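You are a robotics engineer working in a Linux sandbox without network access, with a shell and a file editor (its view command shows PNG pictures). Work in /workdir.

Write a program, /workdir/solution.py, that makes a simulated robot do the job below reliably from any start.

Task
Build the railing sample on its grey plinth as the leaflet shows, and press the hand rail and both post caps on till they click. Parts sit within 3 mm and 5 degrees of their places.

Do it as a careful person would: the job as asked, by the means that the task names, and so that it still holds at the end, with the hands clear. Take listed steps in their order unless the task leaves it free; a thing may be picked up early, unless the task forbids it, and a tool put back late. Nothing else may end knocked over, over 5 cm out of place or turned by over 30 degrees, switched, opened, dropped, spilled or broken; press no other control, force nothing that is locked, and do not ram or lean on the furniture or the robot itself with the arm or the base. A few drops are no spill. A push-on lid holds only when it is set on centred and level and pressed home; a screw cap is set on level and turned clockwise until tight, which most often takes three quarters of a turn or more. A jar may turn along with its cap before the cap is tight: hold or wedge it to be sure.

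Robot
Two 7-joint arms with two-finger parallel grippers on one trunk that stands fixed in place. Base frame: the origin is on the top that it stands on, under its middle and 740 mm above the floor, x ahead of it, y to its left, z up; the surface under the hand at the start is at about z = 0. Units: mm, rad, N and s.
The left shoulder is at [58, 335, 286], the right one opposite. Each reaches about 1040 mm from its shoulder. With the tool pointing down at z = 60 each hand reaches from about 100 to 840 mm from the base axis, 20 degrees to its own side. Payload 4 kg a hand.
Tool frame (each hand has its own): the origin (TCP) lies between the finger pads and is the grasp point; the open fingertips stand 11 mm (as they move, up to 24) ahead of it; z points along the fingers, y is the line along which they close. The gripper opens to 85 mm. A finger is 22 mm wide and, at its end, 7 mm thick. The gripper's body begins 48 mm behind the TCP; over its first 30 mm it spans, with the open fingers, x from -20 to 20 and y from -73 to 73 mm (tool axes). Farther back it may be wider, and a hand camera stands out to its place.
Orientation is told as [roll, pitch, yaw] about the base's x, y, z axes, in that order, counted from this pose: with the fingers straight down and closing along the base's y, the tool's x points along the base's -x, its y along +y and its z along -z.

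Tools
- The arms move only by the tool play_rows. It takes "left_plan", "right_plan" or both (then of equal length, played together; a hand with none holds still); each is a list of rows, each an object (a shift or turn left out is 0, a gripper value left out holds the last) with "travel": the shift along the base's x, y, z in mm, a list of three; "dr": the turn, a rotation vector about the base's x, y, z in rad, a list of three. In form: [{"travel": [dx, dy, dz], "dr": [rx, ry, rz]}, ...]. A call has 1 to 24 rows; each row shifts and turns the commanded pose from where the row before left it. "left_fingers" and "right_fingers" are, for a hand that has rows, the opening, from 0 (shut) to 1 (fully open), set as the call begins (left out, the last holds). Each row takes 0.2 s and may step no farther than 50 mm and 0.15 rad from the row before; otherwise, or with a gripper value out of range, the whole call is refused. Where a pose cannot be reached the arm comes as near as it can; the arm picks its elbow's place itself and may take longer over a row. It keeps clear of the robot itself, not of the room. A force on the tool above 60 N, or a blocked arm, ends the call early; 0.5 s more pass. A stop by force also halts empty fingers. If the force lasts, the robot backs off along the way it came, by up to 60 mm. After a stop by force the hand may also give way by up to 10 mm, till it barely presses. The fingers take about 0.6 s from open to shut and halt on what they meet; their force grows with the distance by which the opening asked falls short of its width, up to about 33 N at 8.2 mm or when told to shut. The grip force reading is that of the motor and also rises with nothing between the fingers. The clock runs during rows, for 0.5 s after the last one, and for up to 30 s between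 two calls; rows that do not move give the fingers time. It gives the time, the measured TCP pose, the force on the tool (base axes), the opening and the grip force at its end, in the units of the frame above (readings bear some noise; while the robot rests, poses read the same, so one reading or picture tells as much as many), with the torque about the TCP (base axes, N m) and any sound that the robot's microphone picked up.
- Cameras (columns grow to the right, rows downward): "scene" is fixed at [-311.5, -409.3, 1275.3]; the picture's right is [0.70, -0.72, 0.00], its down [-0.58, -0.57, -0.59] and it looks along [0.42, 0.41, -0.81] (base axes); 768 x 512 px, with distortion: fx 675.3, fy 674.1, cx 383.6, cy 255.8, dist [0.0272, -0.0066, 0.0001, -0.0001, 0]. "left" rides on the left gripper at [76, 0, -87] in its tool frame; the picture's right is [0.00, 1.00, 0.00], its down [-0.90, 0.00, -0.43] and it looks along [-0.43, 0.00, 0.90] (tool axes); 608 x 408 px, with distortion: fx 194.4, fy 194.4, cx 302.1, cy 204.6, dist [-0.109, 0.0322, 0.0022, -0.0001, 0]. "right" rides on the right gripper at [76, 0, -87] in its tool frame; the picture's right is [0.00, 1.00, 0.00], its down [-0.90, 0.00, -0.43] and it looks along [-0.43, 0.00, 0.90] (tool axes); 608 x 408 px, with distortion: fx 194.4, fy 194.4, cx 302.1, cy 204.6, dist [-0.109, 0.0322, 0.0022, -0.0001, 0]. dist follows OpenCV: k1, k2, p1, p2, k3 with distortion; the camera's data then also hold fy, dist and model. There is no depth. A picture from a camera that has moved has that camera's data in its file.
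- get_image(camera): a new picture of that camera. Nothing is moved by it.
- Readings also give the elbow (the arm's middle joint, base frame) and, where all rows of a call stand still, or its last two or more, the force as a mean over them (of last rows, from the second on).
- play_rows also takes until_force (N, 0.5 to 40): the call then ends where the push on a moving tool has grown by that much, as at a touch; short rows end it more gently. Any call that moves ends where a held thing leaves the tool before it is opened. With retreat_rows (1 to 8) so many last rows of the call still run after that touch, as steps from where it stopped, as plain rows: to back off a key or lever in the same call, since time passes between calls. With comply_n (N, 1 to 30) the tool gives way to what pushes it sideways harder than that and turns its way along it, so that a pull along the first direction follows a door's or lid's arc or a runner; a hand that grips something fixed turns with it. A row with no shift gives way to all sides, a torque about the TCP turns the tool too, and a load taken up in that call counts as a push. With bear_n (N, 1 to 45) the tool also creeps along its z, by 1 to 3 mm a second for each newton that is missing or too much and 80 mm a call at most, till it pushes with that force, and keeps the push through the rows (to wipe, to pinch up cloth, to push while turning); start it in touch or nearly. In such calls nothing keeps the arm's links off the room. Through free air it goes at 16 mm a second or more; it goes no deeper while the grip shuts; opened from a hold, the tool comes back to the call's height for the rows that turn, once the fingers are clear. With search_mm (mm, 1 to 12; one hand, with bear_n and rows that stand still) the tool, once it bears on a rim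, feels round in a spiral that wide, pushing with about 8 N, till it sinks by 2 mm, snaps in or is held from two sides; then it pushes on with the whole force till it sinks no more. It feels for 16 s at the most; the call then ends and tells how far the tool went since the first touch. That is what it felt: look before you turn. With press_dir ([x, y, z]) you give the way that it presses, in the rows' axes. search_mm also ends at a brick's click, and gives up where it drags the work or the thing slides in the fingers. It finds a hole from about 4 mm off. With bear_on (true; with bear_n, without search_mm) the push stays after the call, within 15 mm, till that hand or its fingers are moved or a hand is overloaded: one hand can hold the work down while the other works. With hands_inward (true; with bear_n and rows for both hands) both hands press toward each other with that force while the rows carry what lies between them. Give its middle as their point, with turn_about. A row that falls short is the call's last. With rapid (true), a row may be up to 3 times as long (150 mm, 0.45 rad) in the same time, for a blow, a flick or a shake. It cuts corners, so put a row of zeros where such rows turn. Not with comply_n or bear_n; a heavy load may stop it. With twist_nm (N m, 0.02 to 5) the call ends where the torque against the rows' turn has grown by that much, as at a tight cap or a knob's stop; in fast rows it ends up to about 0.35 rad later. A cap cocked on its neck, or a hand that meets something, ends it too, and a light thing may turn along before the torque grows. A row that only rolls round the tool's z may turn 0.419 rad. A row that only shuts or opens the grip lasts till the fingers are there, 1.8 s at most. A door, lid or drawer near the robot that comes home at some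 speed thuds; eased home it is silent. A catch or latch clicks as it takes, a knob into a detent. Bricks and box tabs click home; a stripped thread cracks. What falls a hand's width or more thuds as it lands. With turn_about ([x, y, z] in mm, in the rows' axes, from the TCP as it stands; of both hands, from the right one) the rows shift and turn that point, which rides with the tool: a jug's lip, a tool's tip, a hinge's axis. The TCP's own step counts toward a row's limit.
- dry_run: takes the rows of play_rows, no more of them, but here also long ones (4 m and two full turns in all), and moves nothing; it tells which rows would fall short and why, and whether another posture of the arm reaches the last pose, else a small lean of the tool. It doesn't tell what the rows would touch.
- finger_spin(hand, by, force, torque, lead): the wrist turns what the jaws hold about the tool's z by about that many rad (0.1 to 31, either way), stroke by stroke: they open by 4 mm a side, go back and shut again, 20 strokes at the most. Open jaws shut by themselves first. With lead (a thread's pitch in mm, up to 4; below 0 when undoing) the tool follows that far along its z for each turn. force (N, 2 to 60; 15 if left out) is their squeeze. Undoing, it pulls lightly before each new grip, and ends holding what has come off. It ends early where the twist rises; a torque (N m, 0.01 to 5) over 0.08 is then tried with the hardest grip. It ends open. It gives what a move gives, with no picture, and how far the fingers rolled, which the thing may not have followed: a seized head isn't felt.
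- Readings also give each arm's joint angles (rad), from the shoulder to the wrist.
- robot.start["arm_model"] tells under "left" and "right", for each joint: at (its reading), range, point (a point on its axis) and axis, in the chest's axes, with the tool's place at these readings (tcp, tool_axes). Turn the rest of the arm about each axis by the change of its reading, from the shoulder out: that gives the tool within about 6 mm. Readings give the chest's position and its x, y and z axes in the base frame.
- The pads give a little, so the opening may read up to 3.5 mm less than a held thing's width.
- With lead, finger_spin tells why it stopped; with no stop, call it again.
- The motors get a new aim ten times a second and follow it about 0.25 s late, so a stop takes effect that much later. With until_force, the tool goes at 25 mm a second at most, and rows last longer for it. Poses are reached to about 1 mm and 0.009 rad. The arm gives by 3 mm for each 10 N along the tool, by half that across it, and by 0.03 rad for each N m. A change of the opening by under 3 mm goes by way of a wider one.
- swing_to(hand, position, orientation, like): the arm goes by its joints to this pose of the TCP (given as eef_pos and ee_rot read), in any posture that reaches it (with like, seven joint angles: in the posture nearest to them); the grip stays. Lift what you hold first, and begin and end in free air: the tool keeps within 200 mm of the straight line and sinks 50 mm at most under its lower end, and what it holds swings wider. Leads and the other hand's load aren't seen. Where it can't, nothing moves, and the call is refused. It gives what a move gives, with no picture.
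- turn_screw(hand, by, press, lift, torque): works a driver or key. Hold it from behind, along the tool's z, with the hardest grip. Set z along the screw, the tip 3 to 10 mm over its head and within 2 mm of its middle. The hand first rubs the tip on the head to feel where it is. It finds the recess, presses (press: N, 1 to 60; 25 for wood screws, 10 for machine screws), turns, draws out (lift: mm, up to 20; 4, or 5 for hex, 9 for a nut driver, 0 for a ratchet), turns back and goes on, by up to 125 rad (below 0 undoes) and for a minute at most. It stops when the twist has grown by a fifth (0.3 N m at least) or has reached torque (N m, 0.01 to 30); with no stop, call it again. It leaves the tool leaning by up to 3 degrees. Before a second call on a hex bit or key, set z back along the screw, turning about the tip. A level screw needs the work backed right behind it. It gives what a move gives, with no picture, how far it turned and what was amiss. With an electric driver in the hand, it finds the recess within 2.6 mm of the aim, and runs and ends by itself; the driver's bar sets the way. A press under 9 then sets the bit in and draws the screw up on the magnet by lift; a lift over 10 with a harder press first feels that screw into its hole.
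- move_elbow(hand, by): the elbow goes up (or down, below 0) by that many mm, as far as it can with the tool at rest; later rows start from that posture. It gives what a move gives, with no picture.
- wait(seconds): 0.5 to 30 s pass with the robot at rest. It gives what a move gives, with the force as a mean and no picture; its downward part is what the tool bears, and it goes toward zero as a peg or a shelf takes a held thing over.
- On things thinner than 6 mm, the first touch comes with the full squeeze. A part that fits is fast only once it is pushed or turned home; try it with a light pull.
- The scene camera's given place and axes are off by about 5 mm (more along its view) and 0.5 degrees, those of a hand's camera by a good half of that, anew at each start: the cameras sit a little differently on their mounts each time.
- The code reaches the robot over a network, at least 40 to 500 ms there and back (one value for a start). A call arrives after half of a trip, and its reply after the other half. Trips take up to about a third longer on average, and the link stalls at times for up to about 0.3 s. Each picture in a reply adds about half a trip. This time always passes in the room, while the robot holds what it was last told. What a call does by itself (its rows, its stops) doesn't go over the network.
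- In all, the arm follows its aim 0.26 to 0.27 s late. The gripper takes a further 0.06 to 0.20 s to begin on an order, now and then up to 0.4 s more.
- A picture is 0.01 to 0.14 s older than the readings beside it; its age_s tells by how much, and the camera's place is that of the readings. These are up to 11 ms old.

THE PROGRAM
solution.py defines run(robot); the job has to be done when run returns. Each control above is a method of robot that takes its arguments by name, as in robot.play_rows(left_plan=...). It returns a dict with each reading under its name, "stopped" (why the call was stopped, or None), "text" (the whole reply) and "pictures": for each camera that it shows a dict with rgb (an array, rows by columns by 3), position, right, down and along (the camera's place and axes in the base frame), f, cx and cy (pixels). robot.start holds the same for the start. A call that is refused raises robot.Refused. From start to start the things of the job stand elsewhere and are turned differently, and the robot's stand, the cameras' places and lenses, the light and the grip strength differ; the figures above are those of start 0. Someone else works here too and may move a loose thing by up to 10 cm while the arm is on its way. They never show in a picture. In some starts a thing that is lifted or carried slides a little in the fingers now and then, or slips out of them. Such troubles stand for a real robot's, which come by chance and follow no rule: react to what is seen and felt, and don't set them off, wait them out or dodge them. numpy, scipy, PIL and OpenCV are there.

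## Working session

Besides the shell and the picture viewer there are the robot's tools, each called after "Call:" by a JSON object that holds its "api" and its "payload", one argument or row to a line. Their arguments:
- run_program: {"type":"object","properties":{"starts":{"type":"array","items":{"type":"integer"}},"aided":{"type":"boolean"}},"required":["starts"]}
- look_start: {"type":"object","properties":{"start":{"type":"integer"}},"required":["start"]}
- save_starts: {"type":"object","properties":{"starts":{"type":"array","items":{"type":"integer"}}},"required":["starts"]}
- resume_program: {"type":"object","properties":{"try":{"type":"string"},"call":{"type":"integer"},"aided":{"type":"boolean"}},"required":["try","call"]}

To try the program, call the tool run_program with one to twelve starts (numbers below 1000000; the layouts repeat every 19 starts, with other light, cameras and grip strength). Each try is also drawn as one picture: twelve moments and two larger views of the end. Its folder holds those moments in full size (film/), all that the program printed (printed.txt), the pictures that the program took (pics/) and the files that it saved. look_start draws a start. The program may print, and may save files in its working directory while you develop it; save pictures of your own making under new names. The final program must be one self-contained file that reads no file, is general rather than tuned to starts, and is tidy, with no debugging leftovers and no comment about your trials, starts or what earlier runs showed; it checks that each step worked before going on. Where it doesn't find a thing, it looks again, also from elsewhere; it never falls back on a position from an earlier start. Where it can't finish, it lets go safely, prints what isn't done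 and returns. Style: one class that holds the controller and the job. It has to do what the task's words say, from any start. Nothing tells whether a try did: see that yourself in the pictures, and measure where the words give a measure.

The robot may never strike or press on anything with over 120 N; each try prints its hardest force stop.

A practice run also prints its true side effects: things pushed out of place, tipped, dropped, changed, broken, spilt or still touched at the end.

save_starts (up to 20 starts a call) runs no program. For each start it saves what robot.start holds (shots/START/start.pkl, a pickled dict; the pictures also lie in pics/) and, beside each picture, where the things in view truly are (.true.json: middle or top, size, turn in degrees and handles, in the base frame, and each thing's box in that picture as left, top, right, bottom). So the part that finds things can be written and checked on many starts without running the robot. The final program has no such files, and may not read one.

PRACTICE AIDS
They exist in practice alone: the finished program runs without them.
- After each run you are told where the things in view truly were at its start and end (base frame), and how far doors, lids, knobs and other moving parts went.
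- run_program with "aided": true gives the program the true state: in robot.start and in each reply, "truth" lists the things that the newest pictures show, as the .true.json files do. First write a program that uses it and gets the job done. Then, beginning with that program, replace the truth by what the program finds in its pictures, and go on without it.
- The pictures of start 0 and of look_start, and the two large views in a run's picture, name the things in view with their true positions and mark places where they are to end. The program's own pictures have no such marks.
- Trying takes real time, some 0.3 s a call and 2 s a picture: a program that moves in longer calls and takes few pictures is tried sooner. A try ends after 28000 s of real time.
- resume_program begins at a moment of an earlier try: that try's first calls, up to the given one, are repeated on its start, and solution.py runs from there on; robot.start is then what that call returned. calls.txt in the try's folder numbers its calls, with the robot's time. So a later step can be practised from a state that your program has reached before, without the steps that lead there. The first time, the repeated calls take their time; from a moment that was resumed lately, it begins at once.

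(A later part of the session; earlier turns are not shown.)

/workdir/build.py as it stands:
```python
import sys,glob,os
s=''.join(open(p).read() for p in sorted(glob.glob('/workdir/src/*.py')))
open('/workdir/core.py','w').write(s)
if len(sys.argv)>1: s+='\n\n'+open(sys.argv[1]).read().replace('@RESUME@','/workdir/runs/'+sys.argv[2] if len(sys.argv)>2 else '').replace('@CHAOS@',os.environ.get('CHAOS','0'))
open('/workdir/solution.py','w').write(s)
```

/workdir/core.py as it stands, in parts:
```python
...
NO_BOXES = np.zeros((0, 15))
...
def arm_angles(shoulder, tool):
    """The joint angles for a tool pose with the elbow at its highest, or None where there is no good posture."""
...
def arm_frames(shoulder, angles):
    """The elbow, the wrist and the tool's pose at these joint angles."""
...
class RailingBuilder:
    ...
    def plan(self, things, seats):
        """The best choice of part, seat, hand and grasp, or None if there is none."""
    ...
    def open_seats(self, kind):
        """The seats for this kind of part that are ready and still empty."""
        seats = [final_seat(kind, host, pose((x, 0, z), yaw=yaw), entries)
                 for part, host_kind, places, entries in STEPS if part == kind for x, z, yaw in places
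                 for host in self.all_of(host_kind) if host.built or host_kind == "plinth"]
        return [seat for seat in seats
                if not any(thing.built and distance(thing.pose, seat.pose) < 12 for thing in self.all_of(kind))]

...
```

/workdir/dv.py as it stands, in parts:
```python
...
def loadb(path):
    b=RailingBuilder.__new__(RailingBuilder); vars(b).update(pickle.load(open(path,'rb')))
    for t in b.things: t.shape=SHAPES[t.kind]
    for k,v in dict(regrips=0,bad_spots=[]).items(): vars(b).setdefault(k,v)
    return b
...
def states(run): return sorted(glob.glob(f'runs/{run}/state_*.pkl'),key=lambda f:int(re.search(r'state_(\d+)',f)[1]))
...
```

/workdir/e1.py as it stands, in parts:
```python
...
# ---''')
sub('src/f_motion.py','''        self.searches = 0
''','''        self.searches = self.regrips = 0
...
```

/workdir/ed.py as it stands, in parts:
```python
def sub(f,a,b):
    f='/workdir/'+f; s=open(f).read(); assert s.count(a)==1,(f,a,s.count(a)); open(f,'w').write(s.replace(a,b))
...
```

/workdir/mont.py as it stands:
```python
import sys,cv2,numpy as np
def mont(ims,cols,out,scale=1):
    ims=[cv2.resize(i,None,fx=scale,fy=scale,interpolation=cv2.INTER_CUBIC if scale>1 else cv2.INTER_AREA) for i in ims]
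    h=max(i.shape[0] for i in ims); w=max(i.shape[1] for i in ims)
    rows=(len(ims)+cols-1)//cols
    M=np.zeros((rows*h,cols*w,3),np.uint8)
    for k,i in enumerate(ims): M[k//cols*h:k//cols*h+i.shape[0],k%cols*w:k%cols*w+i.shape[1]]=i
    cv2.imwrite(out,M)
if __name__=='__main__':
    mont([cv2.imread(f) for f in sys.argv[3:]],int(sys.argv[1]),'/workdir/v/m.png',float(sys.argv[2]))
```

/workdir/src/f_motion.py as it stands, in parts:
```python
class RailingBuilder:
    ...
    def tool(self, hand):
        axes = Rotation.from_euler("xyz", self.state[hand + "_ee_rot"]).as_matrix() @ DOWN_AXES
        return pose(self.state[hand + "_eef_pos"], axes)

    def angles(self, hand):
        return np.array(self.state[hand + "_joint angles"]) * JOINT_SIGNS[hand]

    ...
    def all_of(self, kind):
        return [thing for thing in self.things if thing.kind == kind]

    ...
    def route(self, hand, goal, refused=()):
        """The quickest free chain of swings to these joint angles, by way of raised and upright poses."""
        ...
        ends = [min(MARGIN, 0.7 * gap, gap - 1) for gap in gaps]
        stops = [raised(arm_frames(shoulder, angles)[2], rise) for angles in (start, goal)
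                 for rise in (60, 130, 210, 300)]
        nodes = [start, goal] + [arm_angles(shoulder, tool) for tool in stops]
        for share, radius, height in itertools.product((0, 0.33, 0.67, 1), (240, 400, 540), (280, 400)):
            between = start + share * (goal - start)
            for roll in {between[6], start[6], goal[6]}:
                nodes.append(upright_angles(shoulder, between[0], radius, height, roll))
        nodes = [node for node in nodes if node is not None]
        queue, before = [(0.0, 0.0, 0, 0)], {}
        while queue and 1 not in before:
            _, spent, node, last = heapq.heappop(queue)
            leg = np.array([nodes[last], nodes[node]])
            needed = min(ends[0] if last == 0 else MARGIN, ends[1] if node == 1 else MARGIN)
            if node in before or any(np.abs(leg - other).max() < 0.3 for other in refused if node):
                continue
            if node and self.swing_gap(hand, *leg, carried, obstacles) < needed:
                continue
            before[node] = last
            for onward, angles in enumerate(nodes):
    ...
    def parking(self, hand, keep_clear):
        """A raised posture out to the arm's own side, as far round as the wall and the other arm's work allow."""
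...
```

```bash
cd /workdir && cat x_dev.py dv.py t29.py t27.py t17.py; ls runs
```

```text
import pickle,time,traceback,os
np.set_printoptions(precision=1,suppress=True,linewidth=220)
RESUME='@RESUME@'
LOG=None
CHAOS=@CHAOS@
def log(*a):
    print(*a,file=LOG); LOG.flush()
def vec(v): return '('+' '.join(f'{x:.1f}' for x in v)+')'
def rel(a,b):
    d=inverse(a)@b; return vec(d[:3,3])+vec(np.degrees(Rotation.from_matrix(d[:3,:3]).as_rotvec()))
class Dev(RailingBuilder):
    n=0
    def call(self,control,**a):
        self.n+=1; robot=self.robot; outer=self
        class R:
            Refused=robot.Refused
            def __getattr__(s,name):
                def f(**a):
                    try: r=getattr(robot,name)(**a)
                    except robot.Refused as e: log(f'  #{outer.n} REFUSED',name,str(e)[:100],a.get('position')); raise
                    outer.note(name,a,r); return r
                return f
        self.robot=R()
        try: return super().call(control,**a)
        finally: self.robot=robot
    def note(self,control,a,r):
        h=a.get('hand') or a.get('camera') or ('left' if 'left_plan' in a else 'right')
        if control=='get_image': return
        extra={k.replace('until_force','uf').replace(h+'_',''):(round(v*85) if 'fingers' in k else v) for k,v in a.items() if 'plan' not in k and k not in('hand','position','orientation','like','press_dir')}
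        if h+'_plan' in a and 'fingers' not in extra: extra['d']=vec(np.sum([x.get('travel',[0,0,0]) for x in a[h+'_plan']],0))
        known=[k for k in r if k!='text']
        notes=[l[:170] for l in r['text'].split('\n') if (l.split(':')[0] not in known or 'click' in l or 'heard' in l or 'sound' in l) and not l.startswith('stopped')]
        st=(r['stopped'] or ''); st='TOUCH' if 'as much as was asked' in st else st.split('): ')[-1][:90]
        log(f"  #{self.n} {r['clock']:.0f}s {'sw' if control=='swing_to' else ''} {h[0]}",' '.join(f'{k}={v}' for k,v in extra.items()),'>',vec(r[h+'_eef_pos']),'F'+vec(r[h+'_contact_force']),'w',r[h+'_width'],st,*notes)
    def fit(self,thing,view,doubt,others,*a,**k):
        r=super().fit(thing,view,doubt,others,*a,**k); t=changed(thing,pose=thing.pose if r is None else r); e=evidence(t,[view],others)
        log(f'  #{self.n} fit',thing.kind,'FAILED' if r is None else rel(thing.pose,r),f'sup {e.support:.2f} gaps {2*(e.support-e.presence):.2f} seen {e.seen:.0f}')
        self.pics.append((self.n,thing.kind,view.camera,view.own_boxes,[(t.kind,t.pose)]+[(x.kind,x.pose) for x in self.things if x is not thing]))
        return r
    def save(self):
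        d={k:v for k,v in vars(self).items() if k not in('robot','views','pics','state')}
        d['state']={k:v for k,v in self.state.items() if k not in('pictures','truth')}
        pickle.dump(d,open(f'state_{self.n}.pkl','wb'))
    def stand_clear(self):
        log('END',sum(t.built for t in self.things)); self.save(); super().stand_clear()
    def add_part(self,kind):
        try: super().add_part(kind)
        except Trouble as e:
            if str(e).startswith('no ') or 'drawn' in str(e): log(f'TROUBLE #{self.n}',e); self.save()
            raise
    def recover(self):
        try: super().recover()
        except Trouble as e: log(f'TROUBLE #{self.n} in recovery',e); self.save(); raise
    def all_found(self):
        log('MISSING',self.missing()); return super().all_found()
    def survey(self):
        if RESUME: return
        super().survey(); log('SURVEY',[(t.kind,t.pose[:2,3].round(1).tolist(),round(math.degrees(yaw_of(t.pose)),1)) for t in self.things if t.kind!='baluster'],len(self.clutter),'cpu',time.process_time())
    def look_again(self):
        old=list(self.things); log(f'LOOK #{self.n}',np.array(self.doubtful).round().tolist()); self.save(); super().look_again()
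        log('FOUND',[(t.kind,vec(apply(t.pose,t.shape.inner.mean(0))),vec(t.pose[:3,2])) for t in self.things if not any(t is o for o in old)])
    def find(self,kinds,views,area,least=0.45,fallen=False):
        if fallen: pickle.dump(([changed(v,image=v.image.clip(0,255).astype(np.uint8),open=None) for v in views],area,self.things),open(f'look_{self.n}.pkl','wb'))
        return super().find(kinds,views,area,least,fallen)
    def withdraw(self,hand,rise):
        if self.held is not None: log('SWINGCARRY',self.held.kind)
        return super().withdraw(hand,rise)
    def probe(self,seat):
        a=seat.pose; h=self.height_over(seat); r=super().probe(seat); log(f'PROBE #{self.n} {self.held.kind} at {h:.1f}',r,rel(a,seat.pose)); return r
    def check_hold(self,view):
        a=self.in_hand; st=still_there(view,self.marks) if self.marks else -1; r=super().check_hold(view)
        log(f'SLID #{self.n}' if r else f'HOLD #{self.n}',self.held.kind,f'still {st:.2f}',round(r,1),rel(a,self.in_hand))
        return r
    drop=None; dropped=()
    def follow(self,hand,tools,**g):
        if self.held is not None and self.drop is not None and len(tools)>3 and not g:
            T=poses_between([self.aim[hand]]+tools,15); f=self.drop; self.drop=None
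            super().follow(hand,T[1:max(2,int(len(T)*f))]); t=self.held; self.held=None
            self.fingers(hand,HOLDS[t.kind][0]+6); self.lose(t); log('DROP',t.kind,vec(t.pose[:3,3])); raise Trouble('test drop')
        return super().follow(hand,tools,**g)
    def carry(self,plan):
        k=plan.thing.kind; key=(k,len(self.open_seats(k))); self.drop=None
        if CHAOS and key not in self.dropped:
            self.dropped+=(key,)
            if RNG.random()<CHAOS*{'baluster':0.6,'light':1.5,'cap':1.5}.get(k,1): self.drop=RNG.uniform(0.55,1.02)
        self.save(); z=plan.grasp[:3,2]
        log(f'PICK #{self.n}',plan.thing.kind,plan.hand,vec(plan.thing.pose[:3,3]),'pitch',round(math.copysign(math.acos(max(-1,min(1,-z[2]))),plan.grasp[2,0]),2),'open',plan.pick.opening,plan.put.opening,'to',vec(plan.seat.pose[:3,3]),f'cost {plan.cost:.1f} cpu',round(time.process_time()))
        try: super().carry(plan)
        except Trouble as e: log(f'TROUBLE #{self.n}',e,'at',vec(self.tool(self.hand)[:3,3])); raise
    def set_on(self,plan):
        t=self.held; self.last=None
        try: super().set_on(plan)
        finally:
            if self.last is not None: log(f'SITS #{self.n}',t.kind,rel(plan.seat.host.pose@plan.seat.offset,self.last),t.built)
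    def let_go(self,plan,doubt):
        t=self.held; r=super().let_go(plan,doubt); self.last=t.pose; return r
    def set_down(self,plan):
        log(f'SETDOWN #{self.n}',self.held.kind,vec(plan.seat.pose[:3,3]),vec(plan.seat.pose[2,:3])); super().set_down(plan)
    def drag(self,plan):
        log(f'DRAG #{self.n}',plan.thing.kind,plan.hand,[vec(t[:3,3]) for t in plan.leg.tools],vec(plan.leg.tools[0][:3,2])); super().drag(plan)
    def insert(self,seat):
        r=super().insert(seat); log(f'INSERT #{self.n}',self.held.kind,r,rel(seat.pose,self.held.pose),'clicked',self.clicked); return r
def run(robot):
    global LOG,RNG
    RNG=np.random.default_rng(int(robot.start['pictures']['scene']['rgb'].sum()) if not RESUME else 1)
    LOG=open('log.txt','w')
    if RESUME:
        b=Dev.__new__(Dev); vars(b).update(pickle.load(open(RESUME,'rb'))); b.robot=robot
        for t in b.things: t.shape=SHAPES[t.kind]
        for k,v in dict(regrips=0,bad_spots=[],misread=np.eye(4),marks=None).items(): vars(b).setdefault(k,v)
    else: b=Dev(robot)
    b.pics=[]
    try: b.do_job()
    except Exception as e: log(traceback.format_exc()); print('ERR',e)
    pickle.dump(b.pics,open('fits.pkl','wb'))
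    print('built',sum(t.built for t in b.things),'cpu',round(time.process_time()))
import core
from core import *
import pickle,sys,time,json,functools,geo
from mont import mont
np.set_printoptions(precision=2,suppress=True,linewidth=200)
class Fake:
    class Refused(Exception): pass
    def __init__(s,i): s.start=geo.st(i%19); s.n=0; s.t=0
def loadv(n,run='007'):
    V,fx,fy=pickle.load(open(f'runs/{run}_start{n}/views.pkl','rb'))
    for v in V:
        im=v.image.astype(np.float32); v.image=im*(100/np.median(im[is_table(im)],0)).astype(np.float32)
    return V,fx,fy
def draw(view,things,sc=1,crop=None):
    im=cv2.resize(view.image[:,:,::-1].clip(0,255).astype(np.uint8),None,fx=sc,fy=sc,interpolation=cv2.INTER_CUBIC)
    boxes=boxes_of(things)
    for t in things:
        e=visible_edges(view,t,boxes)
        for u in e.pixels: cv2.circle(im,tuple(((u+.5)*sc*16-8).astype(int)),12,(0,0,255),-1,cv2.LINE_AA,4)
    if crop: im=im[crop[1]*sc:crop[3]*sc,crop[0]*sc:crop[2]*sc]
    return im
NAMES={'post skirt':'skirt','post sleeve':'sleeve','foot block':'block','amber post light':'light','thick bottom rail':'bottom rail','silver top rail':'top rail'}
def truth_err(i,things):
    out=[]
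    for t in json.load(open(f'/workdir/shots/{i%19}/pics/000_scene.true.json'))['things']:
        k=NAMES.get(t['name'])
        if not k: continue
        c=[(np.linalg.norm(apply(x.pose,[7 if k=='sleeve' else 0,0,0])[:2]-t['centre'][:2]),math.degrees(wrap(yaw_of(x.pose)-math.radians(t['yaw']),2*math.pi/x.shape.turns))) for x in things if x.kind==k]
        d,a=min(c) if c else (999,0)
        out.append((k,round(d,1),round(a)))
    return out
import glob,os
def picview(path,camera=None,own=None):
    j=json.load(open(path[:-4]+'.json')); rgb=cv2.imread(path)[:,:,::-1].copy()
    im=rgb*(100/table_colour(rgb)); t=im[::2,::2][is_table(im[::2,::2])]
    if len(t)>1500: im*=100/np.median(t,0)
    return SimpleNamespace(hand=path.split('_')[-1][:-4],camera=camera_pose(j) if camera is None else camera,image=im.astype(np.float32),own_boxes=np.zeros((0,15)) if own is None else own,dist=np.array(j['dist']),focal=np.array([j['f'],j['fy']]),centre=np.array([j['cx'],j['cy']]))
def fitviews(run):
    F=pickle.load(open(f'runs/{run}/fits.pkl','rb')); P=[(p,np.array(json.load(open(p[:-4]+'.json'))['position'])) for p in sorted(glob.glob(f'runs/{run}/pics/*.png')) if 'scene' not in p]
    out=[]
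    for n,kind,cam,own,T in F:
        c=[(np.linalg.norm(x-cam[:3,3]),abs(int(os.path.basename(p)[:3])-n),p) for p,x in P]
        p=min(c)[2]
        out.append((n,kind,picview(p,cam,own),[new_thing(k,a) for k,a in T]))
    return out
def loadb(path):
    b=RailingBuilder.__new__(RailingBuilder); vars(b).update(pickle.load(open(path,'rb')))
    for t in b.things: t.shape=SHAPES[t.kind]
    for k,v in dict(regrips=0,bad_spots=[]).items(): vars(b).setdefault(k,v)
    return b
def callviews(run,b,n0,n1,width=44):
    out=[]
    for p in sorted(glob.glob(f'runs/{run}/pics/*.png')):
        if 'scene' in p: continue
        out.append(p)
    return out
import re
def states(run): return sorted(glob.glob(f'runs/{run}/state_*.pkl'),key=lambda f:int(re.search(r'state_(\d+)',f)[1]))
def surveyviews(run,b,mounts=None,limit=99):
    V=[]
    for p in sorted(p for p in glob.glob(f'runs/{run}/pics/*.png') if 'scene' not in p):
        v=picview(p)
        if v.camera[2,3]<380 and '000_' not in p or len(V)>=limit: break
        tool=v.camera@inverse(b.camera_seat); v.own_boxes=np.vstack([placed(finger_boxes(85),tool),MAST,*b.base.values()])
        if mounts: v.camera=v.camera@mounts[v.hand]
        V.append(v)
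    return V
from dv import *
def show(tag,b,V,i):
    sup=np.mean([evidence(t,sorted(V,key=lambda v:distance(v.camera,t.pose))[:7],b.others(t)).support for t in b.things if t.kind!='baluster'])
    err=[d for k,d,a in truth_err(i,b.things) if d<20]
    print(f'   {tag} sup {sup:.3f} err {np.sqrt(np.mean(np.square(err))):.2f}',*[f"{m[:3,3].round(1)}{np.degrees(turn_between(np.eye(4),m))}" for h,m in b.mounts.items()])
for run in sys.argv[1:]:
    i=int(run[9:]); b=loadb(states(run)[0]); V=surveyviews(run,b,b.mounts,12); print(run,len(V))
    show('as run',b,V,i)
    for k in range(2):
        t=time.time(); b.calibrate(V,(12,12,10,8,6,4,3,2)); show(f'again {time.time()-t:.0f}s',b,V,i)
from dv import *
import re
for run in sys.argv[1:]:
    out=[]
    for f in sorted(glob.glob(f'runs/{run}/state_*.pkl'),key=lambda f:int(re.search(r'state_(\d+)',f)[1])):
        d=pickle.load(open(f,'rb')); h=d['hand']; a=np.array(d['state'][h+'_joint angles'])*JOINT_SIGNS[h]
        if abs(a[2])>0.25: out.append((re.search(r'state_(\d+)',f)[1],h,a.round(2).tolist()))
    print(run,len(out),out[:3])
from dv import *
run=sys.argv[1]; ns=[int(a) for a in sys.argv[2:]]
F=[f for f in fitviews(run) if f[0] in ns]
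ims=[]
for n,k,v,T in F:
    ims.append(draw(v,T[:1] if k!='plinth' else T[1:],1.5 and 1)); cv2.putText(ims[-1],f'{n} {k}',(5,20),0,0.7,(255,255,255),2)
ims=[cv2.resize(i,None,fx=1.3,fy=1.3) for i in ims]
while len(ims)%2: ims.append(ims[0]*0)
cv2.imwrite('v/m.png',np.vstack([np.hstack(ims[i:i+2]) for i in range(0,len(ims),2)]))
002_start0
003_start3
004_start3
005_start22
005_start3
005_start41
006_start22
006_start3
007_start0
007_start10
007_start11
007_start16
007_start2
007_start6
007_start7
007_start8
008_start10
009_start0
009_start2
009_start6
009_start7
010_start6
011_start7
012_start0
012_start10
012_start2
012_start7
013_start2
014_start7
015_start0
015_start10
015_start2
015_start7
016_start0
017_start7
018_start1
018_start12
018_start13
018_start14
018_start15
018_start17
018_start3
018_start4
018_start5
018_start9
019_start1
019_start12
019_start13
019_start14
019_start15
019_start3
019_start4
019_start5
019_start6
019_start8
019_start9
```

```bash
cd /workdir && grep -nE "PICK|TROUBLE|REFUSED|END|SETDOWN|SURVEY" runs/019_start8/log.txt | cut -c1-220 | head -50; sed -n '/#70 /,/#80 /p' runs/019_start8/log.txt | cut -c1-220 | head -50; python t27.py 019_start8 019_start1 019_start3 019_start4 019_start5 019_start6 019_start9 019_start12 019_start13 019_start14 019_start15
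```

```text
19:SURVEY [('plinth', [386.7, 169.9], 90.1), ('leaflet', [624.3, 395.2], 0.7), ('hand rail', [369.2, 599.0], 173.1), ('bottom rail', [331.5, 410.1], 178.8), ('top rail', [392.0, 517.8], 0.7), ('rack', [386.1, -176.0], 1.
20:PICK #27 skirt right (170.0 45.0 0.0) pitch 0.5 open 72 72 to (386.5 319.9 28.0) cost 4.9 cpu 53
65:PICK #74 skirt left (267.0 253.9 0.0) pitch -0.5 open 72 72 to (388.1 19.6 27.6) cost 5.8 cpu 56
66:TROUBLE #74 the right arm finds no free way at (387.6 298.3 114.5)
68:PICK #75 skirt left (267.0 253.9 0.0) pitch -0.5 open 72 72 to (388.1 19.6 27.6) cost 6.0 cpu 59
69:TROUBLE #75 the right arm finds no free way at (387.5 299.2 158.4)
71:PICK #76 skirt left (267.0 253.9 0.0) pitch -0.5 open 72 72 to (388.1 19.6 27.6) cost 6.5 cpu 61
72:TROUBLE #76 the right arm finds no free way at (385.0 299.6 202.6)
74:PICK #77 skirt left (267.0 253.9 0.0) pitch -0.7 open 72 72 to (388.1 19.6 27.6) cost 7.2 cpu 63
75:TROUBLE #77 the right arm finds no free way at (383.7 300.7 246.3)
77:PICK #78 skirt right (267.0 253.9 0.0) pitch 0.5 open 72 72 to (388.1 19.6 27.6) cost 7.3 cpu 65
79:TROUBLE #79 the right arm finds no free way at (381.7 300.0 281.8)
81:PICK #80 skirt left (267.0 253.9 0.0) pitch -0.5 open 72 72 to (388.1 19.6 27.6) cost 8.8 cpu 67
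82:TROUBLE #80 the right arm finds no free way at (381.5 300.3 287.0)
84:PICK #81 skirt left (267.0 253.9 0.0) pitch -0.5 open 72 72 to (388.1 19.6 27.6) cost 9.0 cpu 69
85:TROUBLE #81 the right arm finds no free way at (382.7 299.4 289.8)
87:PICK #82 skirt left (267.0 253.9 0.0) pitch -0.5 open 72 72 to (388.1 19.6 27.6) cost 9.5 cpu 72
88:TROUBLE #82 the right arm finds no free way at (382.2 299.5 293.1)
90:PICK #83 skirt right (267.0 253.9 0.0) pitch 0.5 open 72 72 to (388.1 19.6 27.6) cost 9.9 cpu 74
92:TROUBLE #84 the right arm finds no free way at (383.0 298.2 298.6)
94:PICK #85 skirt left (267.0 253.9 0.0) pitch -0.7 open 72 72 to (388.1 19.6 27.6) cost 10.2 cpu 77
95:TROUBLE #85 the right arm finds no free way at (383.5 298.1 303.1)
97:PICK #86 skirt right (267.0 253.9 0.0) pitch 0.5 open 72 72 to (388.1 19.6 27.6) cost 10.3 cpu 79
99:TROUBLE #87 the right arm finds no free way at (384.6 297.5 306.3)
100:END 1
019_start8 12 [('74', 'right', [0.48, 1.54, 1.82, 1.27, 1.44, -1.33, -2.97]), ('75', 'right', [0.5, 1.48, 1.86, 1.22, 1.48, -1.38, -2.99]), ('76', 'right', [0.52, 1.42, 1.9, 1.17, 1.52, -1.44, -3.01])]
019_start1 7 [('61', 'left', [-0.45, 0.7, -0.36, 1.9, 0.73, 1.26, 0.3]), ('244', 'left', [-0.73, 0.15, 0.44, 1.85, 0.12, 1.23, -1.92]), ('269', 'left', [-0.2, 0.46, -0.5, 1.93, 0.28, 0.82, 0.72])]
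019_start3 8 [('230', 'right', [0.41, 0.4, 0.48, 1.53, -0.19, 1.26, -0.65]), ('304', 'right', [0.58, 0.51, 0.39, 1.47, -0.2, 1.2, -0.57]), ('326', 'right', [0.62, 0.56, 0.41, 1.38, -0.22, 1.24, -0.52])]
019_start4 4 [('78', 'left', [0.2, 0.41, 0.34, 2.07, -0.65, 1.07, 2.53]), ('99', 'right', [0.74, 0.78, 0.3, 1.44, 0.38, 0.89, -1.63]), ('249', 'left', [-0.06, 0.41, -0.5, 2.01, 0.28, 0.78, 0.84])]
019_start5 11 [('128', 'right', [1.02, 0.6, -0.32, 1.69, 0.23, 0.89, 0.6]), ('176', 'right', [0.34, 0.31, 0.41, 1.64, -0.13, 1.22, -0.79]), ('199', 'left', [-0.04, 0.14, -0.32, 1.83, 0.05, 1.17, -0.38])]
019_start6 10 [('99', 'left', [0.08, 0.43, 0.47, 2.09, -0.5, 0.84, -0.68]), ('171', 'left', [0.44, 0.35, 0.41, 1.58, -0.15, 1.25, -0.7]), ('208', 'left', [0.24, 0.15, -0.64, 1.78, 0.1, 1.24, 2.72])]
019_start9 5 [('229', 'left', [-0.55, 0.18, -0.47, 1.74, 0.09, 1.26, 0.52]), ('344', 'left', [-0.09, 0.4, -0.47, 2.02, 0.26, 0.77, 0.86]), ('451', 'left', [-0.65, 0.18, 0.31, 1.91, -0.06, 1.06, 1.25])]
019_start12 8 [('225', 'left', [-0.5, 0.4, 1.17, 1.66, -0.38, 1.32, 2.3]), ('348', 'left', [0.36, 0.24, -0.48, 2.26, 0.18, 0.68, -1.81]), ('372', 'left', [-0.63, 0.06, 0.29, 2.06, -0.02, 1.02, -1.9])]
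019_start13 10 [('194', 'left', [1.09, 0.35, -0.27, 1.56, 0.1, 1.24, 0.79]), ('247', 'left', [-0.64, -0.05, 0.76, 2.02, 0.04, 1.16, 1.69]), ('276', 'left', [1.04, 0.37, -0.55, 2.09, 0.27, 0.75, 1.91])]
019_start14 3 [('384', 'left', [-0.28, 0.63, -0.47, 1.66, 0.46, 1.06, 0.62]), ('572', 'left', [0.25, 0.7, -0.97, 1.84, 0.57, 0.84, 0.63]), ('646', 'left', [-0.76, 0.51, 0.48, 1.83, -0.5, 0.86, 1.56])]
019_start15 8 [('231', 'left', [-0.59, 0.09, 0.62, 1.91, -0.06, 1.16, 1.62]), ('259', 'left', [0.23, 0.42, -0.73, 2.06, 0.4, 0.79, 0.83]), ('283', 'right', [0.73, 0.58, 0.29, 1.32, -0.17, 1.26, -0.56])]
```

```bash
cd /workdir && sed -n 20,66p runs/019_start8/log.txt | cut -c1-220; head -c 1500 runs/019_start8/calls.txt; python - <<'E'
from dv import *
b=loadb('runs/019_start8/state_27.pkl'); print(b.angles('right'))
import pickle
s=geo.st(8); print(s['arm_model']['right']['range'])
E
```

```text
PICK #27 skirt right (170.0 45.0 0.0) pitch 0.5 open 72 72 to (386.5 319.9 28.0) cost 4.9 cpu 53
  #28 101s  r fingers=72 > (403.7 -92.1 330.0) F(0.3 -0.6 0.1) w 71.9 
  #29 112s sw r  > (189.1 32.1 71.5) F(0.1 0.0 0.1) w 72.7 
  #30 113s  r uf=6 d=(0.0 0.0 -20.0) > (188.8 32.1 51.4) F(0.3 0.3 -0.6) w 71.5 
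  #31 114s  r uf=6 d=(0.2 0.2 -0.3) > (188.8 32.2 51.4) F(1.3 0.2 0.5) w 72.3 
  #32 115s  r uf=6 d=(0.2 0.1 -0.3) > (189.9 32.7 50.2) F(-0.3 0.6 -0.2) w 71.9 
  #33 fit skirt (-0.4 -0.8 0.0)(0.0 0.0 -0.1) sup 0.85 gaps 0.00 seen 122
  #34 116s  r uf=6 d=(-0.2 0.0 -5.1) > (188.6 31.8 44.5) F(-0.5 -0.1 0.7) w 71.9 
  #35 117s  r uf=6 d=(1.1 0.9 0.6) > (189.9 33.1 45.9) F(0.2 0.0 -0.5) w 71.9 
  #36 119s  r uf=5 d=(0.0 0.0 -18.0) > (190.4 33.9 27.6) F(1.1 0.6 0.9) w 71.9 
  #37 121s  r fingers=0 > (190.5 33.9 27.7) F(-0.6 0.2 -0.7) w 56.2 
  #38 fit skirt (0.2 -0.1 0.3)(0.1 -0.0 0.4) sup 0.98 gaps 0.00 seen 122
  #39 123s  r uf=15 d=(0.0 0.0 14.0) > (190.8 33.0 42.4) F(-0.4 0.0 -0.4) w 56.2 
  #40 130s  r d=(112.1 156.4 36.6) > (303.2 191.4 79.2) F(0.9 0.4 0.2) w 56.2 
  #41 134s  r d=(84.7 107.9 98.0) > (385.2 298.7 176.2) F(0.2 -0.1 -0.5) w 56.2 
HOLD #42 skirt still 0.83 0.0 (0.0 0.0 0.0)(0.0 0.0 0.0)
  #43 136s  r d=(-70.0 -9.6 20.0) > (315.9 289.3 197.6) F(-0.2 -0.1 -0.3) w 56.2 
  #45 139s  r d=(70.0 9.6 -20.0) > (385.3 298.3 175.9) F(0.3 -0.2 -0.3) w 56.2 
  #46 141s  r d=(0.1 -62.3 20.0) > (386.4 235.9 197.3) F(-0.2 0.0 1.0) w 56.2 
  #48 144s  r d=(-0.1 62.3 -20.0) > (386.3 298.7 174.6) F(-0.1 -0.1 0.1) w 56.2 
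  #49 146s  r d=(-0.1 43.2 20.0) > (387.0 333.6 194.5) F(0.0 0.1 -0.3) w 56.2 
  #50 148s  r d=(-0.5 -70.0 51.2) > (386.6 262.7 247.2) F(0.7 -0.1 -0.6) w 56.2 
  #52 151s  r d=(-0.0 33.4 -70.0) > (387.5 295.4 177.3) F(-0.1 0.3 0.1) w 56.2 
  #52 fit plinth (-0.6 -1.0 -0.0)(-0.0 -0.0 -0.1) sup 0.71 gaps 0.00 seen 95
  #53 152s  r uf=6 d=(1.1 -0.6 -16.0) > (387.8 295.3 160.6) F(-0.3 0.4 -0.4) w 56.2 
  #54 153s  r uf=6 d=(-0.2 1.2 -0.9) > (387.7 296.2 160.5) F(0.3 0.0 -0.5) w 56.2 
  #55 154s  r uf=6 d=(-0.1 0.3 -0.8) > (388.0 297.8 159.7) F(-0.9 0.3 -1.0) w 56.2 
  #56 157s  r uf=5 d=(-0.4 -1.3 -14.0) > (387.2 296.1 144.8) F(-0.8 0.3 -0.7) w 56.2 
  #57 161s  r uf=5 d=(0.0 0.0 -81.0) > (387.2 296.3 63.7) F(-0.3 -0.4 -0.2) w 56.2 
  #58 163s  r uf=5 d=(0.0 0.0 -15.0) > (387.9 296.3 55.7) F(-0.6 0.1 0.5) w 56.2 TOUCH
  #59 165s  r uf=10 d=(-0.3 0.2 -11.0) > (387.9 296.1 55.7) F(-0.7 -0.9 0.7) w 56.2 TOUCH
INSERT #59 skirt True (-0.4 -0.3 0.0)(-0.1 0.1 0.2) clicked False
  #60 166s  r fingers=72 > (388.6 297.6 55.6) F(-0.3 -0.5 -0.4) w 72.0 
  #61 168s  r d=(0.7 1.5 59.9) > (388.7 298.4 115.5) F(0.1 0.8 0.7) w 72.0 
  #63 171s  r d=(0.3 -62.3 20.0) > (389.1 236.2 134.9) F(0.3 0.4 -0.5) w 72.0 
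  #65 173s  r d=(-0.3 62.3 -20.0) > (386.6 296.0 114.8) F(0.0 -0.5 -0.2) w 72.0 
  #65 fit skirt (0.4 -0.7 1.0)(-0.4 -1.0 0.7) sup 0.79 gaps 0.00 seen 61
  #66 176s  r d=(0.3 -62.3 20.0) > (388.9 236.8 134.6) F(0.7 -0.7 0.0) w 72.0 
  #68 178s  r d=(-0.3 62.3 -20.0) > (389.3 295.8 114.3) F(-1.6 -0.3 0.9) w 72.0 
  #69 180s  r d=(-0.2 43.2 20.0) > (387.0 341.5 133.6) F(-1.1 0.5 -0.1) w 72.0 
  #71 182s  r d=(0.2 -43.2 -20.0) > (389.1 296.9 115.2) F(0.3 -0.3 -0.3) w 72.0 
  #72 184s  r d=(0.0 -33.4 70.0) > (388.4 265.8 184.5) F(0.3 -0.2 0.0) w 72.0 
  #74 187s  r d=(-0.0 33.4 -70.0) > (387.6 298.3 114.5) F(-0.3 -0.3 0.5) w 72.0 
  #74 fit plinth (0.3 -0.2 -0.4)(0.0 0.0 0.1) sup 0.78 gaps 0.00 seen 129
SITS #74 skirt (0.1 -0.9 1.5)(-0.4 -1.0 0.6) True
PICK #74 skirt left (267.0 253.9 0.0) pitch -0.5 open 72 72 to (388.1 19.6 27.6) cost 5.8 cpu 56
TROUBLE #74 the right arm finds no free way at (387.6 298.3 114.5)
1 1.2 s play_rows
2 2.1 s play_rows
3 5.3 s swing_to
4 9.4 s swing_to
5 14.8 s swing_to
6 14.9 s get_image
7 19.2 s swing_to
8 19.4 s get_image
9 22.7 s swing_to
10 22.9 s get_image
11 27.6 s swing_to
12 33.3 s swing_to
13 33.4 s get_image
14 35.9 s swing_to
15 36.0 s get_image
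16 38.4 s swing_to
17 38.6 s get_image
18 42.5 s swing_to
19 46.7 s swing_to
20 52.1 s swing_to
21 52.3 s get_image
22 57.0 s swing_to
23 57.1 s get_image
24 66.8 s swing_to
25 66.9 s get_image
26 69.5 s swing_to
27 69.6 s get_image
28 100.8 s play_rows
29 111.9 s swing_to
30 113.4 s play_rows
31 114.3 s play_rows
32 115.2 s play_rows
33 115.4 s get_image
34 116.5 s play_rows
35 117.4 s play_rows
36 119.1 s play_rows
37 121.0 s play_rows
38 121.1 s get_image
39 122.8 s play_rows
40 123.7 s dry_run
41 129.5 s play_rows
42 129.6 s dry_run
43 133.7 s play_rows
44 133.9 s get_image
45 134.2 s dry_run
46 134.4 s dry_run
47 136.5 s play_rows
48 136.6 s get_image
49 136.9 s dry_run
50 139.0 s play_rows
51 139.2 s dry_run
52 141.3 s play_rows
53 141.4 s get_image
54 141.7 s dry_run
55 143.8 s play_rows
56 144.0 s dry_run
57 145.9 s play_rows
58 146.1 s dry_run
59 148.4 s play_rows
60 148.5 s get_image
61 148.8 s dry_run
62 150.9 s play_rows
63 152.5 s play_rows
64 153.4 s play_rows
65 154.3 s play_rows
66 156.8 s play_rows
67 161.0 s play_rows
68 163.3 s play_rows
69 165.4 s play_rows
70 166.5 s play_rows
71 168.2 s play_rows
72 168.3 s get_image
73 168.7 s dry_run
74 170.8 s play_rows
75 170.9 s get_image
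76 [ 0.59  0.26  0.02  1.48 -0.01  1.41  1.13]
[[-3.05433, 3.05433], [-2.19911, 2.19911], [-3.05433, 3.05433], [0.03491, 2.53073], [-3.05433, 3.05433], [-2.04204, 2.04204], [-3.05433, 3.05433]]
```

```bash
cd /workdir && cat > t30.py <<'E'
from dv import *
b=loadb('runs/019_start8/state_27.pkl')
p=b.plan(b.all_of('skirt'),b.open_seats('skirt'))
print(p.hand,np.array(p.pick.chain),np.array(p.put.chain))
for f in states('019_start8')[1:14:3]:
    b=loadb(f); print(f,b.angles('right'),b.state['right_elbow'],arm_frames(b.shoulder['right'],b.angles('right'))[0], arm_angles(b.shoulder['right'],b.tool('right')))
    g=b.parking('right',NO_BOXES); t=time.time(); r=b.route('right',g); print(g,len(r),f'{time.time()-t:.1f}s'); print(np.array(r))
E
python t30.py
```

```text
right [[ 0.84  0.63  0.    2.09  0.84  0.69 -2.45]
 [ 0.84  0.73  0.    2.1   0.96  0.62 -2.6 ]
 [ 0.84  0.58  0.    2.08  0.79  0.73 -2.38]] [[ 0.97  0.78  0.    1.24  0.41  0.74 -0.86]
 [ 0.97  0.95  0.    1.34  0.59  0.51 -1.07]
 [ 0.97  0.86  0.    1.3   0.49  0.62 -0.95]]
runs/019_start8/state_74.pkl [ 0.48  1.54  1.82  1.27  1.44 -1.33 -2.97] [438.7, -148.5, 303.5] [ 433.59 -136.5   297.6 ] [ 0.97  0.86  0.    1.29  0.48  0.62 -0.95]
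[-1.3   0.01  0.    1.55  0.    1.58 -2.8 ] 0 0.9s
[]
runs/019_start8/state_77.pkl [ 0.54  1.34  1.92  1.09  1.57 -1.48 -3.04] [419.7, -129.4, 387.7] [ 410.82 -118.34  382.16] [ 0.98  0.72  0.    1.11  0.34  0.91 -0.75]
[-1.3   0.01  0.    1.55  0.    1.58 -2.8 ] 0 0.9s
[]
runs/019_start8/state_81.pkl [ 0.58  1.3   2.    1.01  1.54 -1.58 -3.06] [406.8, -120.6, 403.6] [ 399.03 -107.46  398.46] [ 0.98  0.69  0.    1.04  0.32  1.01 -0.7 ]
[-1.3   0.01  0.    1.55  0.    1.58 -2.8 ] 0 0.9s
[]
runs/019_start8/state_85.pkl [ 0.59  1.28  2.    0.99  1.55 -1.59 -3.06] [402.5, -121.3, 411.2] [ 395.77 -107.19  407.36] [ 0.98  0.68  0.    1.01  0.31  1.04 -0.68]
[-1.3   0.01  0.    1.55  0.    1.58 -2.8 ] 0 1.0s
[]
```

```bash
cd /workdir && cat > solution.py <<'E'
def run(robot):
    s=robot.start
    print(s['right_joint angles'],s['right_elbow'],s['right_eef_pos'])
E
echo ok
```

```text
ok
```

Call:
{"api": "resume_program", "payload": {
  "try": "019_start8",
  "call": 30
}}

```text
start 8: the program ran to its end; ended at 112 s after 0 calls; force stops 0; side effects: none; picture: runs/020_start8/film.png
truly, at the start (base frame, mm): post skirt middle [267.0, 254.0, 9.0], turned 80.0 degrees; post sleeve middle [74.0, -88.0, 95.0], turned 10.0 degrees; foot block middle [627.0, 148.0, 12.0], turned 160.0 degrees; amber post light middle [181.0, -64.0, 21.0], turned 147.0 degrees; post skirt middle [170.0, 45.0, 9.0], turned 56.0 degrees; post sleeve middle [479.0, -74.0, 95.0], turned -91.0 degrees; foot block middle [485.0, -4.0, 12.0], turned 123.0 degrees; amber post light middle [515.0, -311.0, 21.0], turned -165.0 degrees; thick bottom rail middle [332.0, 410.0, 14.0], turned -1.0 degrees; silver top rail middle [393.0, 518.0, 9.0], turned 1.0 degrees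; black baluster middle [278.0, -183.0, 71.0], turned -89.0 degrees; black baluster middle [314.0, -182.0, 71.0], turned -89.0 degrees; black baluster middle [350.0, -181.0, 71.0], turned -89.0 degrees; black baluster middle [386.0, -180.0, 71.0], turned -89.0 degrees; black baluster middle [422.0, -179.0, 71.0], turned -89.0 degrees; black baluster middle [458.0, -178.0, 71.0], turned -89.0 degrees
truly, at the end (base frame, mm): post skirt middle [267.0, 254.0, 9.0], turned 80.0 degrees; post sleeve middle [74.0, -88.0, 95.0], turned 10.0 degrees; foot block middle [627.0, 148.0, 12.0], turned 160.0 degrees; amber post light middle [181.0, -64.0, 21.0], turned 147.0 degrees; post skirt middle [170.0, 45.0, 9.0], turned 56.0 degrees; post sleeve middle [479.0, -74.0, 95.0], turned -91.0 degrees; foot block middle [485.0, -4.0, 12.0], turned 123.0 degrees; amber post light middle [515.0, -311.0, 21.0], turned -165.0 degrees; thick bottom rail middle [332.0, 410.0, 14.0], turned -1.0 degrees; silver top rail middle [393.0, 518.0, 9.0], turned 1.0 degrees; black baluster middle [278.0, -183.0, 71.0], turned -89.0 degrees; black baluster middle [314.0, -182.0, 71.0], turned -89.0 degrees; black baluster middle [350.0, -181.0, 71.0], turned -89.0 degrees; black baluster middle [386.0, -180.0, 71.0], turned -89.0 degrees; black baluster middle [422.0, -179.0, 71.0], turned -89.0 degrees; black baluster middle [458.0, -178.0, 71.0], turned -89.0 degrees
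[0.77, 0.677, -0.087, 2.091, -0.82, 0.621, 2.447] [253.3, -150.2, 610.4] [189.3, 32.3, 50.9]
```

Call:
{"api": "resume_program", "payload": {
  "try": "019_start8",
  "call": 41
}}

```text
start 8: the program ran to its end; ended at 128 s after 0 calls; force stops 0; side effects: rail skirt1 is still touched; picture: runs/021_start8/film.png
truly, at the start (base frame, mm): post skirt middle [267.0, 254.0, 9.0], turned 80.0 degrees; post sleeve middle [74.0, -88.0, 95.0], turned 10.0 degrees; foot block middle [627.0, 148.0, 12.0], turned 160.0 degrees; amber post light middle [181.0, -64.0, 21.0], turned 147.0 degrees; post skirt middle [170.0, 45.0, 9.0], turned 56.0 degrees; post sleeve middle [479.0, -74.0, 95.0], turned -91.0 degrees; foot block middle [485.0, -4.0, 12.0], turned 123.0 degrees; amber post light middle [515.0, -311.0, 21.0], turned -165.0 degrees; thick bottom rail middle [332.0, 410.0, 14.0], turned -1.0 degrees; silver top rail middle [393.0, 518.0, 9.0], turned 1.0 degrees; black baluster middle [278.0, -183.0, 71.0], turned -89.0 degrees; black baluster middle [314.0, -182.0, 71.0], turned -89.0 degrees; black baluster middle [350.0, -181.0, 71.0], turned -89.0 degrees; black baluster middle [386.0, -180.0, 71.0], turned -89.0 degrees; black baluster middle [422.0, -179.0, 71.0], turned -89.0 degrees; black baluster middle [458.0, -178.0, 71.0], turned -89.0 degrees
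truly, at the end (base frame, mm): post skirt middle [267.0, 254.0, 9.0], turned 80.0 degrees; post sleeve middle [74.0, -88.0, 95.0], turned 10.0 degrees; foot block middle [627.0, 148.0, 12.0], turned 160.0 degrees; amber post light middle [181.0, -64.0, 21.0], turned 147.0 degrees; post skirt middle [302.0, 215.0, 61.0], turned 1.0 degrees; post sleeve middle [479.0, -74.0, 95.0], turned -91.0 degrees; foot block middle [485.0, -4.0, 12.0], turned 123.0 degrees; amber post light middle [515.0, -311.0, 21.0], turned -165.0 degrees; thick bottom rail middle [332.0, 410.0, 14.0], turned -1.0 degrees; silver top rail middle [393.0, 518.0, 9.0], turned 1.0 degrees; black baluster middle [278.0, -183.0, 71.0], turned -89.0 degrees; black baluster middle [314.0, -182.0, 71.0], turned -89.0 degrees; black baluster middle [350.0, -181.0, 71.0], turned -89.0 degrees; black baluster middle [386.0, -180.0, 71.0], turned -89.0 degrees; black baluster middle [422.0, -179.0, 71.0], turned -89.0 degrees; black baluster middle [458.0, -178.0, 71.0], turned -89.0 degrees
[0.452, 0.901, -0.873, 1.827, -1.993, -0.391, 2.74] [357.3, -193.2, 547.4] [302.8, 190.8, 79.8]
```

Call:
{"api": "resume_program", "payload": {
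  "try": "019_start8",
  "call": 43
}}

```text
start 8: the program ran to its end; ended at 132 s after 0 calls; force stops 0; side effects: rail skirt1 is still touched; picture: runs/022_start8/film.png
truly, at the start (base frame, mm): post skirt middle [267.0, 254.0, 9.0], turned 80.0 degrees; post sleeve middle [74.0, -88.0, 95.0], turned 10.0 degrees; foot block middle [627.0, 148.0, 12.0], turned 160.0 degrees; amber post light middle [181.0, -64.0, 21.0], turned 147.0 degrees; post skirt middle [170.0, 45.0, 9.0], turned 56.0 degrees; post sleeve middle [479.0, -74.0, 95.0], turned -91.0 degrees; foot block middle [485.0, -4.0, 12.0], turned 123.0 degrees; amber post light middle [515.0, -311.0, 21.0], turned -165.0 degrees; thick bottom rail middle [332.0, 410.0, 14.0], turned -1.0 degrees; silver top rail middle [393.0, 518.0, 9.0], turned 1.0 degrees; black baluster middle [278.0, -183.0, 71.0], turned -89.0 degrees; black baluster middle [314.0, -182.0, 71.0], turned -89.0 degrees; black baluster middle [350.0, -181.0, 71.0], turned -89.0 degrees; black baluster middle [386.0, -180.0, 71.0], turned -89.0 degrees; black baluster middle [422.0, -179.0, 71.0], turned -89.0 degrees; black baluster middle [458.0, -178.0, 71.0], turned -89.0 degrees
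truly, at the end (base frame, mm): post skirt middle [267.0, 254.0, 9.0], turned 80.0 degrees; post sleeve middle [74.0, -88.0, 95.0], turned 10.0 degrees; foot block middle [627.0, 148.0, 12.0], turned 160.0 degrees; amber post light middle [181.0, -64.0, 21.0], turned 147.0 degrees; post skirt middle [385.0, 323.0, 158.0], turned 0.0 degrees; post sleeve middle [479.0, -74.0, 95.0], turned -91.0 degrees; foot block middle [485.0, -4.0, 12.0], turned 123.0 degrees; amber post light middle [515.0, -311.0, 21.0], turned -165.0 degrees; thick bottom rail middle [332.0, 410.0, 14.0], turned -1.0 degrees; silver top rail middle [393.0, 518.0, 9.0], turned 1.0 degrees; black baluster middle [278.0, -183.0, 71.0], turned -89.0 degrees; black baluster middle [314.0, -182.0, 71.0], turned -89.0 degrees; black baluster middle [350.0, -181.0, 71.0], turned -89.0 degrees; black baluster middle [386.0, -180.0, 71.0], turned -89.0 degrees; black baluster middle [422.0, -179.0, 71.0], turned -89.0 degrees; black baluster middle [458.0, -178.0, 71.0], turned -89.0 degrees
[0.473, 1.192, -1.405, 1.211, -1.934, -1.061, 3.051] [411.3, -161.2, 443.4] [385.1, 298.9, 176.5]
```

```bash
cd /workdir && cat > solution.py <<'E'
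def run(robot):
    s=robot.start
    print(s['clock'],s['right_joint angles'],s['right_elbow'],s['right_eef_pos'],s['right_ee_rot'])
    for k in range(2):
        s=robot.move_elbow(hand='right',by=200)
        print(s['clock'],s['right_joint angles'],s['right_elbow'],s['right_eef_pos'],s['right_ee_rot'],s['stopped'],s['text'][-200:])
E
echo ok
```

```text
ok
```

Call:
{"api": "resume_program", "payload": {
  "try": "019_start8",
  "call": 43
}}

```text
start 8: the program ran to its end; ended at 134 s after 2 calls; force stops 0; side effects: rail skirt1 is still touched; picture: runs/023_start8/film.png
truly, at the start (base frame, mm): post skirt middle [267.0, 254.0, 9.0], turned 80.0 degrees; post sleeve middle [74.0, -88.0, 95.0], turned 10.0 degrees; foot block middle [627.0, 148.0, 12.0], turned 160.0 degrees; amber post light middle [181.0, -64.0, 21.0], turned 147.0 degrees; post skirt middle [170.0, 45.0, 9.0], turned 56.0 degrees; post sleeve middle [479.0, -74.0, 95.0], turned -91.0 degrees; foot block middle [485.0, -4.0, 12.0], turned 123.0 degrees; amber post light middle [515.0, -311.0, 21.0], turned -165.0 degrees; thick bottom rail middle [332.0, 410.0, 14.0], turned -1.0 degrees; silver top rail middle [393.0, 518.0, 9.0], turned 1.0 degrees; black baluster middle [278.0, -183.0, 71.0], turned -89.0 degrees; black baluster middle [314.0, -182.0, 71.0], turned -89.0 degrees; black baluster middle [350.0, -181.0, 71.0], turned -89.0 degrees; black baluster middle [386.0, -180.0, 71.0], turned -89.0 degrees; black baluster middle [422.0, -179.0, 71.0], turned -89.0 degrees; black baluster middle [458.0, -178.0, 71.0], turned -89.0 degrees
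truly, at the end (base frame, mm): post skirt middle [267.0, 254.0, 9.0], turned 80.0 degrees; post sleeve middle [74.0, -88.0, 95.0], turned 10.0 degrees; foot block middle [627.0, 148.0, 12.0], turned 160.0 degrees; amber post light middle [181.0, -64.0, 21.0], turned 147.0 degrees; post skirt middle [385.0, 323.0, 158.0], turned 0.0 degrees; post sleeve middle [479.0, -74.0, 95.0], turned -91.0 degrees; foot block middle [485.0, -4.0, 12.0], turned 123.0 degrees; amber post light middle [515.0, -311.0, 21.0], turned -165.0 degrees; thick bottom rail middle [332.0, 410.0, 14.0], turned -1.0 degrees; silver top rail middle [393.0, 518.0, 9.0], turned 1.0 degrees; black baluster middle [278.0, -183.0, 71.0], turned -89.0 degrees; black baluster middle [314.0, -182.0, 71.0], turned -89.0 degrees; black baluster middle [350.0, -181.0, 71.0], turned -89.0 degrees; black baluster middle [386.0, -180.0, 71.0], turned -89.0 degrees; black baluster middle [422.0, -179.0, 71.0], turned -89.0 degrees; black baluster middle [458.0, -178.0, 71.0], turned -89.0 degrees
132.0 [0.473, 1.192, -1.405, 1.211, -1.934, -1.061, 3.051] [411.3, -161.2, 443.4] [385.1, 298.9, 176.5] [0.005, 0.499, -1.567]
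133.0 [0.473, 1.192, -1.405, 1.211, -1.936, -1.059, 3.051] [410.8, -164.9, 448.1] [385.4, 298.6, 176.8] [0.005, 0.499, -1.569] None 448.1]
right hand out of reach, approached as far as the arm can: row 1
chest position: [0.1, 0.0, 285.9]
chest axes: [[1.0, 0.0, 0.0], [0.0, 1.0, 0.0], [0.0, 0.0, 1.0]]
head pan, tilt: [0.304, 1.121]
134.0 [0.473, 1.192, -1.405, 1.211, -1.936, -1.059, 3.051] [410.8, -164.9, 448.1] [385.4, 298.6, 176.7] [0.005, 0.499, -1.569] None 448.1]
right hand out of reach, approached as far as the arm can: row 1
chest position: [0.1, 0.0, 285.9]
chest axes: [[1.0, 0.0, 0.0], [0.0, 1.0, 0.0], [0.0, 0.0, 1.0]]
head pan, tilt: [0.304, 1.121]
```

```bash
cd /workdir && python - <<'E'
from ed import *
sub('src/f_motion.py',"""        nodes = [node for node in nodes if node is not None]
""","""        nodes = [node for node in nodes if node is not None]
        if abs(start[2]) > 0.8 or start[5] < 0:  # rows have left the elbow low or the wrist turned over
            nodes += [start + share * (node - start) for node in nodes[1:] for share in (0.33, 0.67)]
""")
E
python build.py x_dev.py && python t30.py
```

```text
right [[ 0.84  0.63  0.    2.09  0.84  0.69 -2.45]
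 [ 0.84  0.73  0.    2.1   0.96  0.62 -2.6 ]
 [ 0.84  0.58  0.    2.08  0.79  0.73 -2.38]] [[ 0.97  0.78  0.    1.24  0.41  0.74 -0.86]
 [ 0.97  0.95  0.    1.34  0.59  0.51 -1.07]
 [ 0.97  0.86  0.    1.3   0.49  0.62 -0.95]]
runs/019_start8/state_74.pkl [ 0.48  1.54  1.82  1.27  1.44 -1.33 -2.97] [438.7, -148.5, 303.5] [ 433.59 -136.5   297.6 ] [ 0.97  0.86  0.    1.29  0.48  0.62 -0.95]
[-1.3   0.01  0.    1.55  0.    1.58 -2.8 ] 0 6.9s
[]
runs/019_start8/state_77.pkl [ 0.54  1.34  1.92  1.09  1.57 -1.48 -3.04] [419.7, -129.4, 387.7] [ 410.82 -118.34  382.16] [ 0.98  0.72  0.    1.11  0.34  0.91 -0.75]
[-1.3   0.01  0.    1.55  0.    1.58 -2.8 ] 4 124.8s
[[ 0.54  0.98  1.28  1.28  1.05 -0.59 -2.96]
 [-0.28  0.36  0.63  1.75  0.52  0.31 -2.88]
 [-0.69  0.32  0.63  1.51  0.52  0.58 -2.88]
 [-1.3   0.01  0.    1.55  0.    1.58 -2.8 ]]
runs/019_start8/state_81.pkl [ 0.58  1.3   2.    1.01  1.54 -1.58 -3.06] [406.8, -120.6, 403.6] [ 399.03 -107.46  398.46] [ 0.98  0.69  0.    1.04  0.32  1.01 -0.7 ]
[-1.3   0.01  0.    1.55  0.    1.58 -2.8 ] 4 120.6s
[[ 0.58  0.83  1.34  1.36  1.03 -0.66 -2.97]
 [-0.26  0.34  0.66  1.72  0.51  0.28 -2.89]
 [-0.68  0.31  0.66  1.49  0.51  0.55 -2.89]
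 [-1.3   0.01  0.    1.55  0.    1.58 -2.8 ]]
runs/019_start8/state_85.pkl [ 0.59  1.28  2.    0.99  1.55 -1.59 -3.06] [402.5, -121.3, 411.2] [ 395.77 -107.19  407.36] [ 0.98  0.68  0.    1.01  0.31  1.04 -0.68]
[-1.3   0.01  0.    1.55  0.    1.58 -2.8 ] 4 112.8s
[[ 0.59  1.05  1.34  1.04  1.04 -0.6  -2.98]
 [-0.26  0.34  0.66  1.71  0.51  0.28 -2.89]
 [-0.68  0.3   0.66  1.48  0.51  0.55 -2.89]
 [-1.3   0.01  0.    1.55  0.    1.58 -2.8 ]]
```

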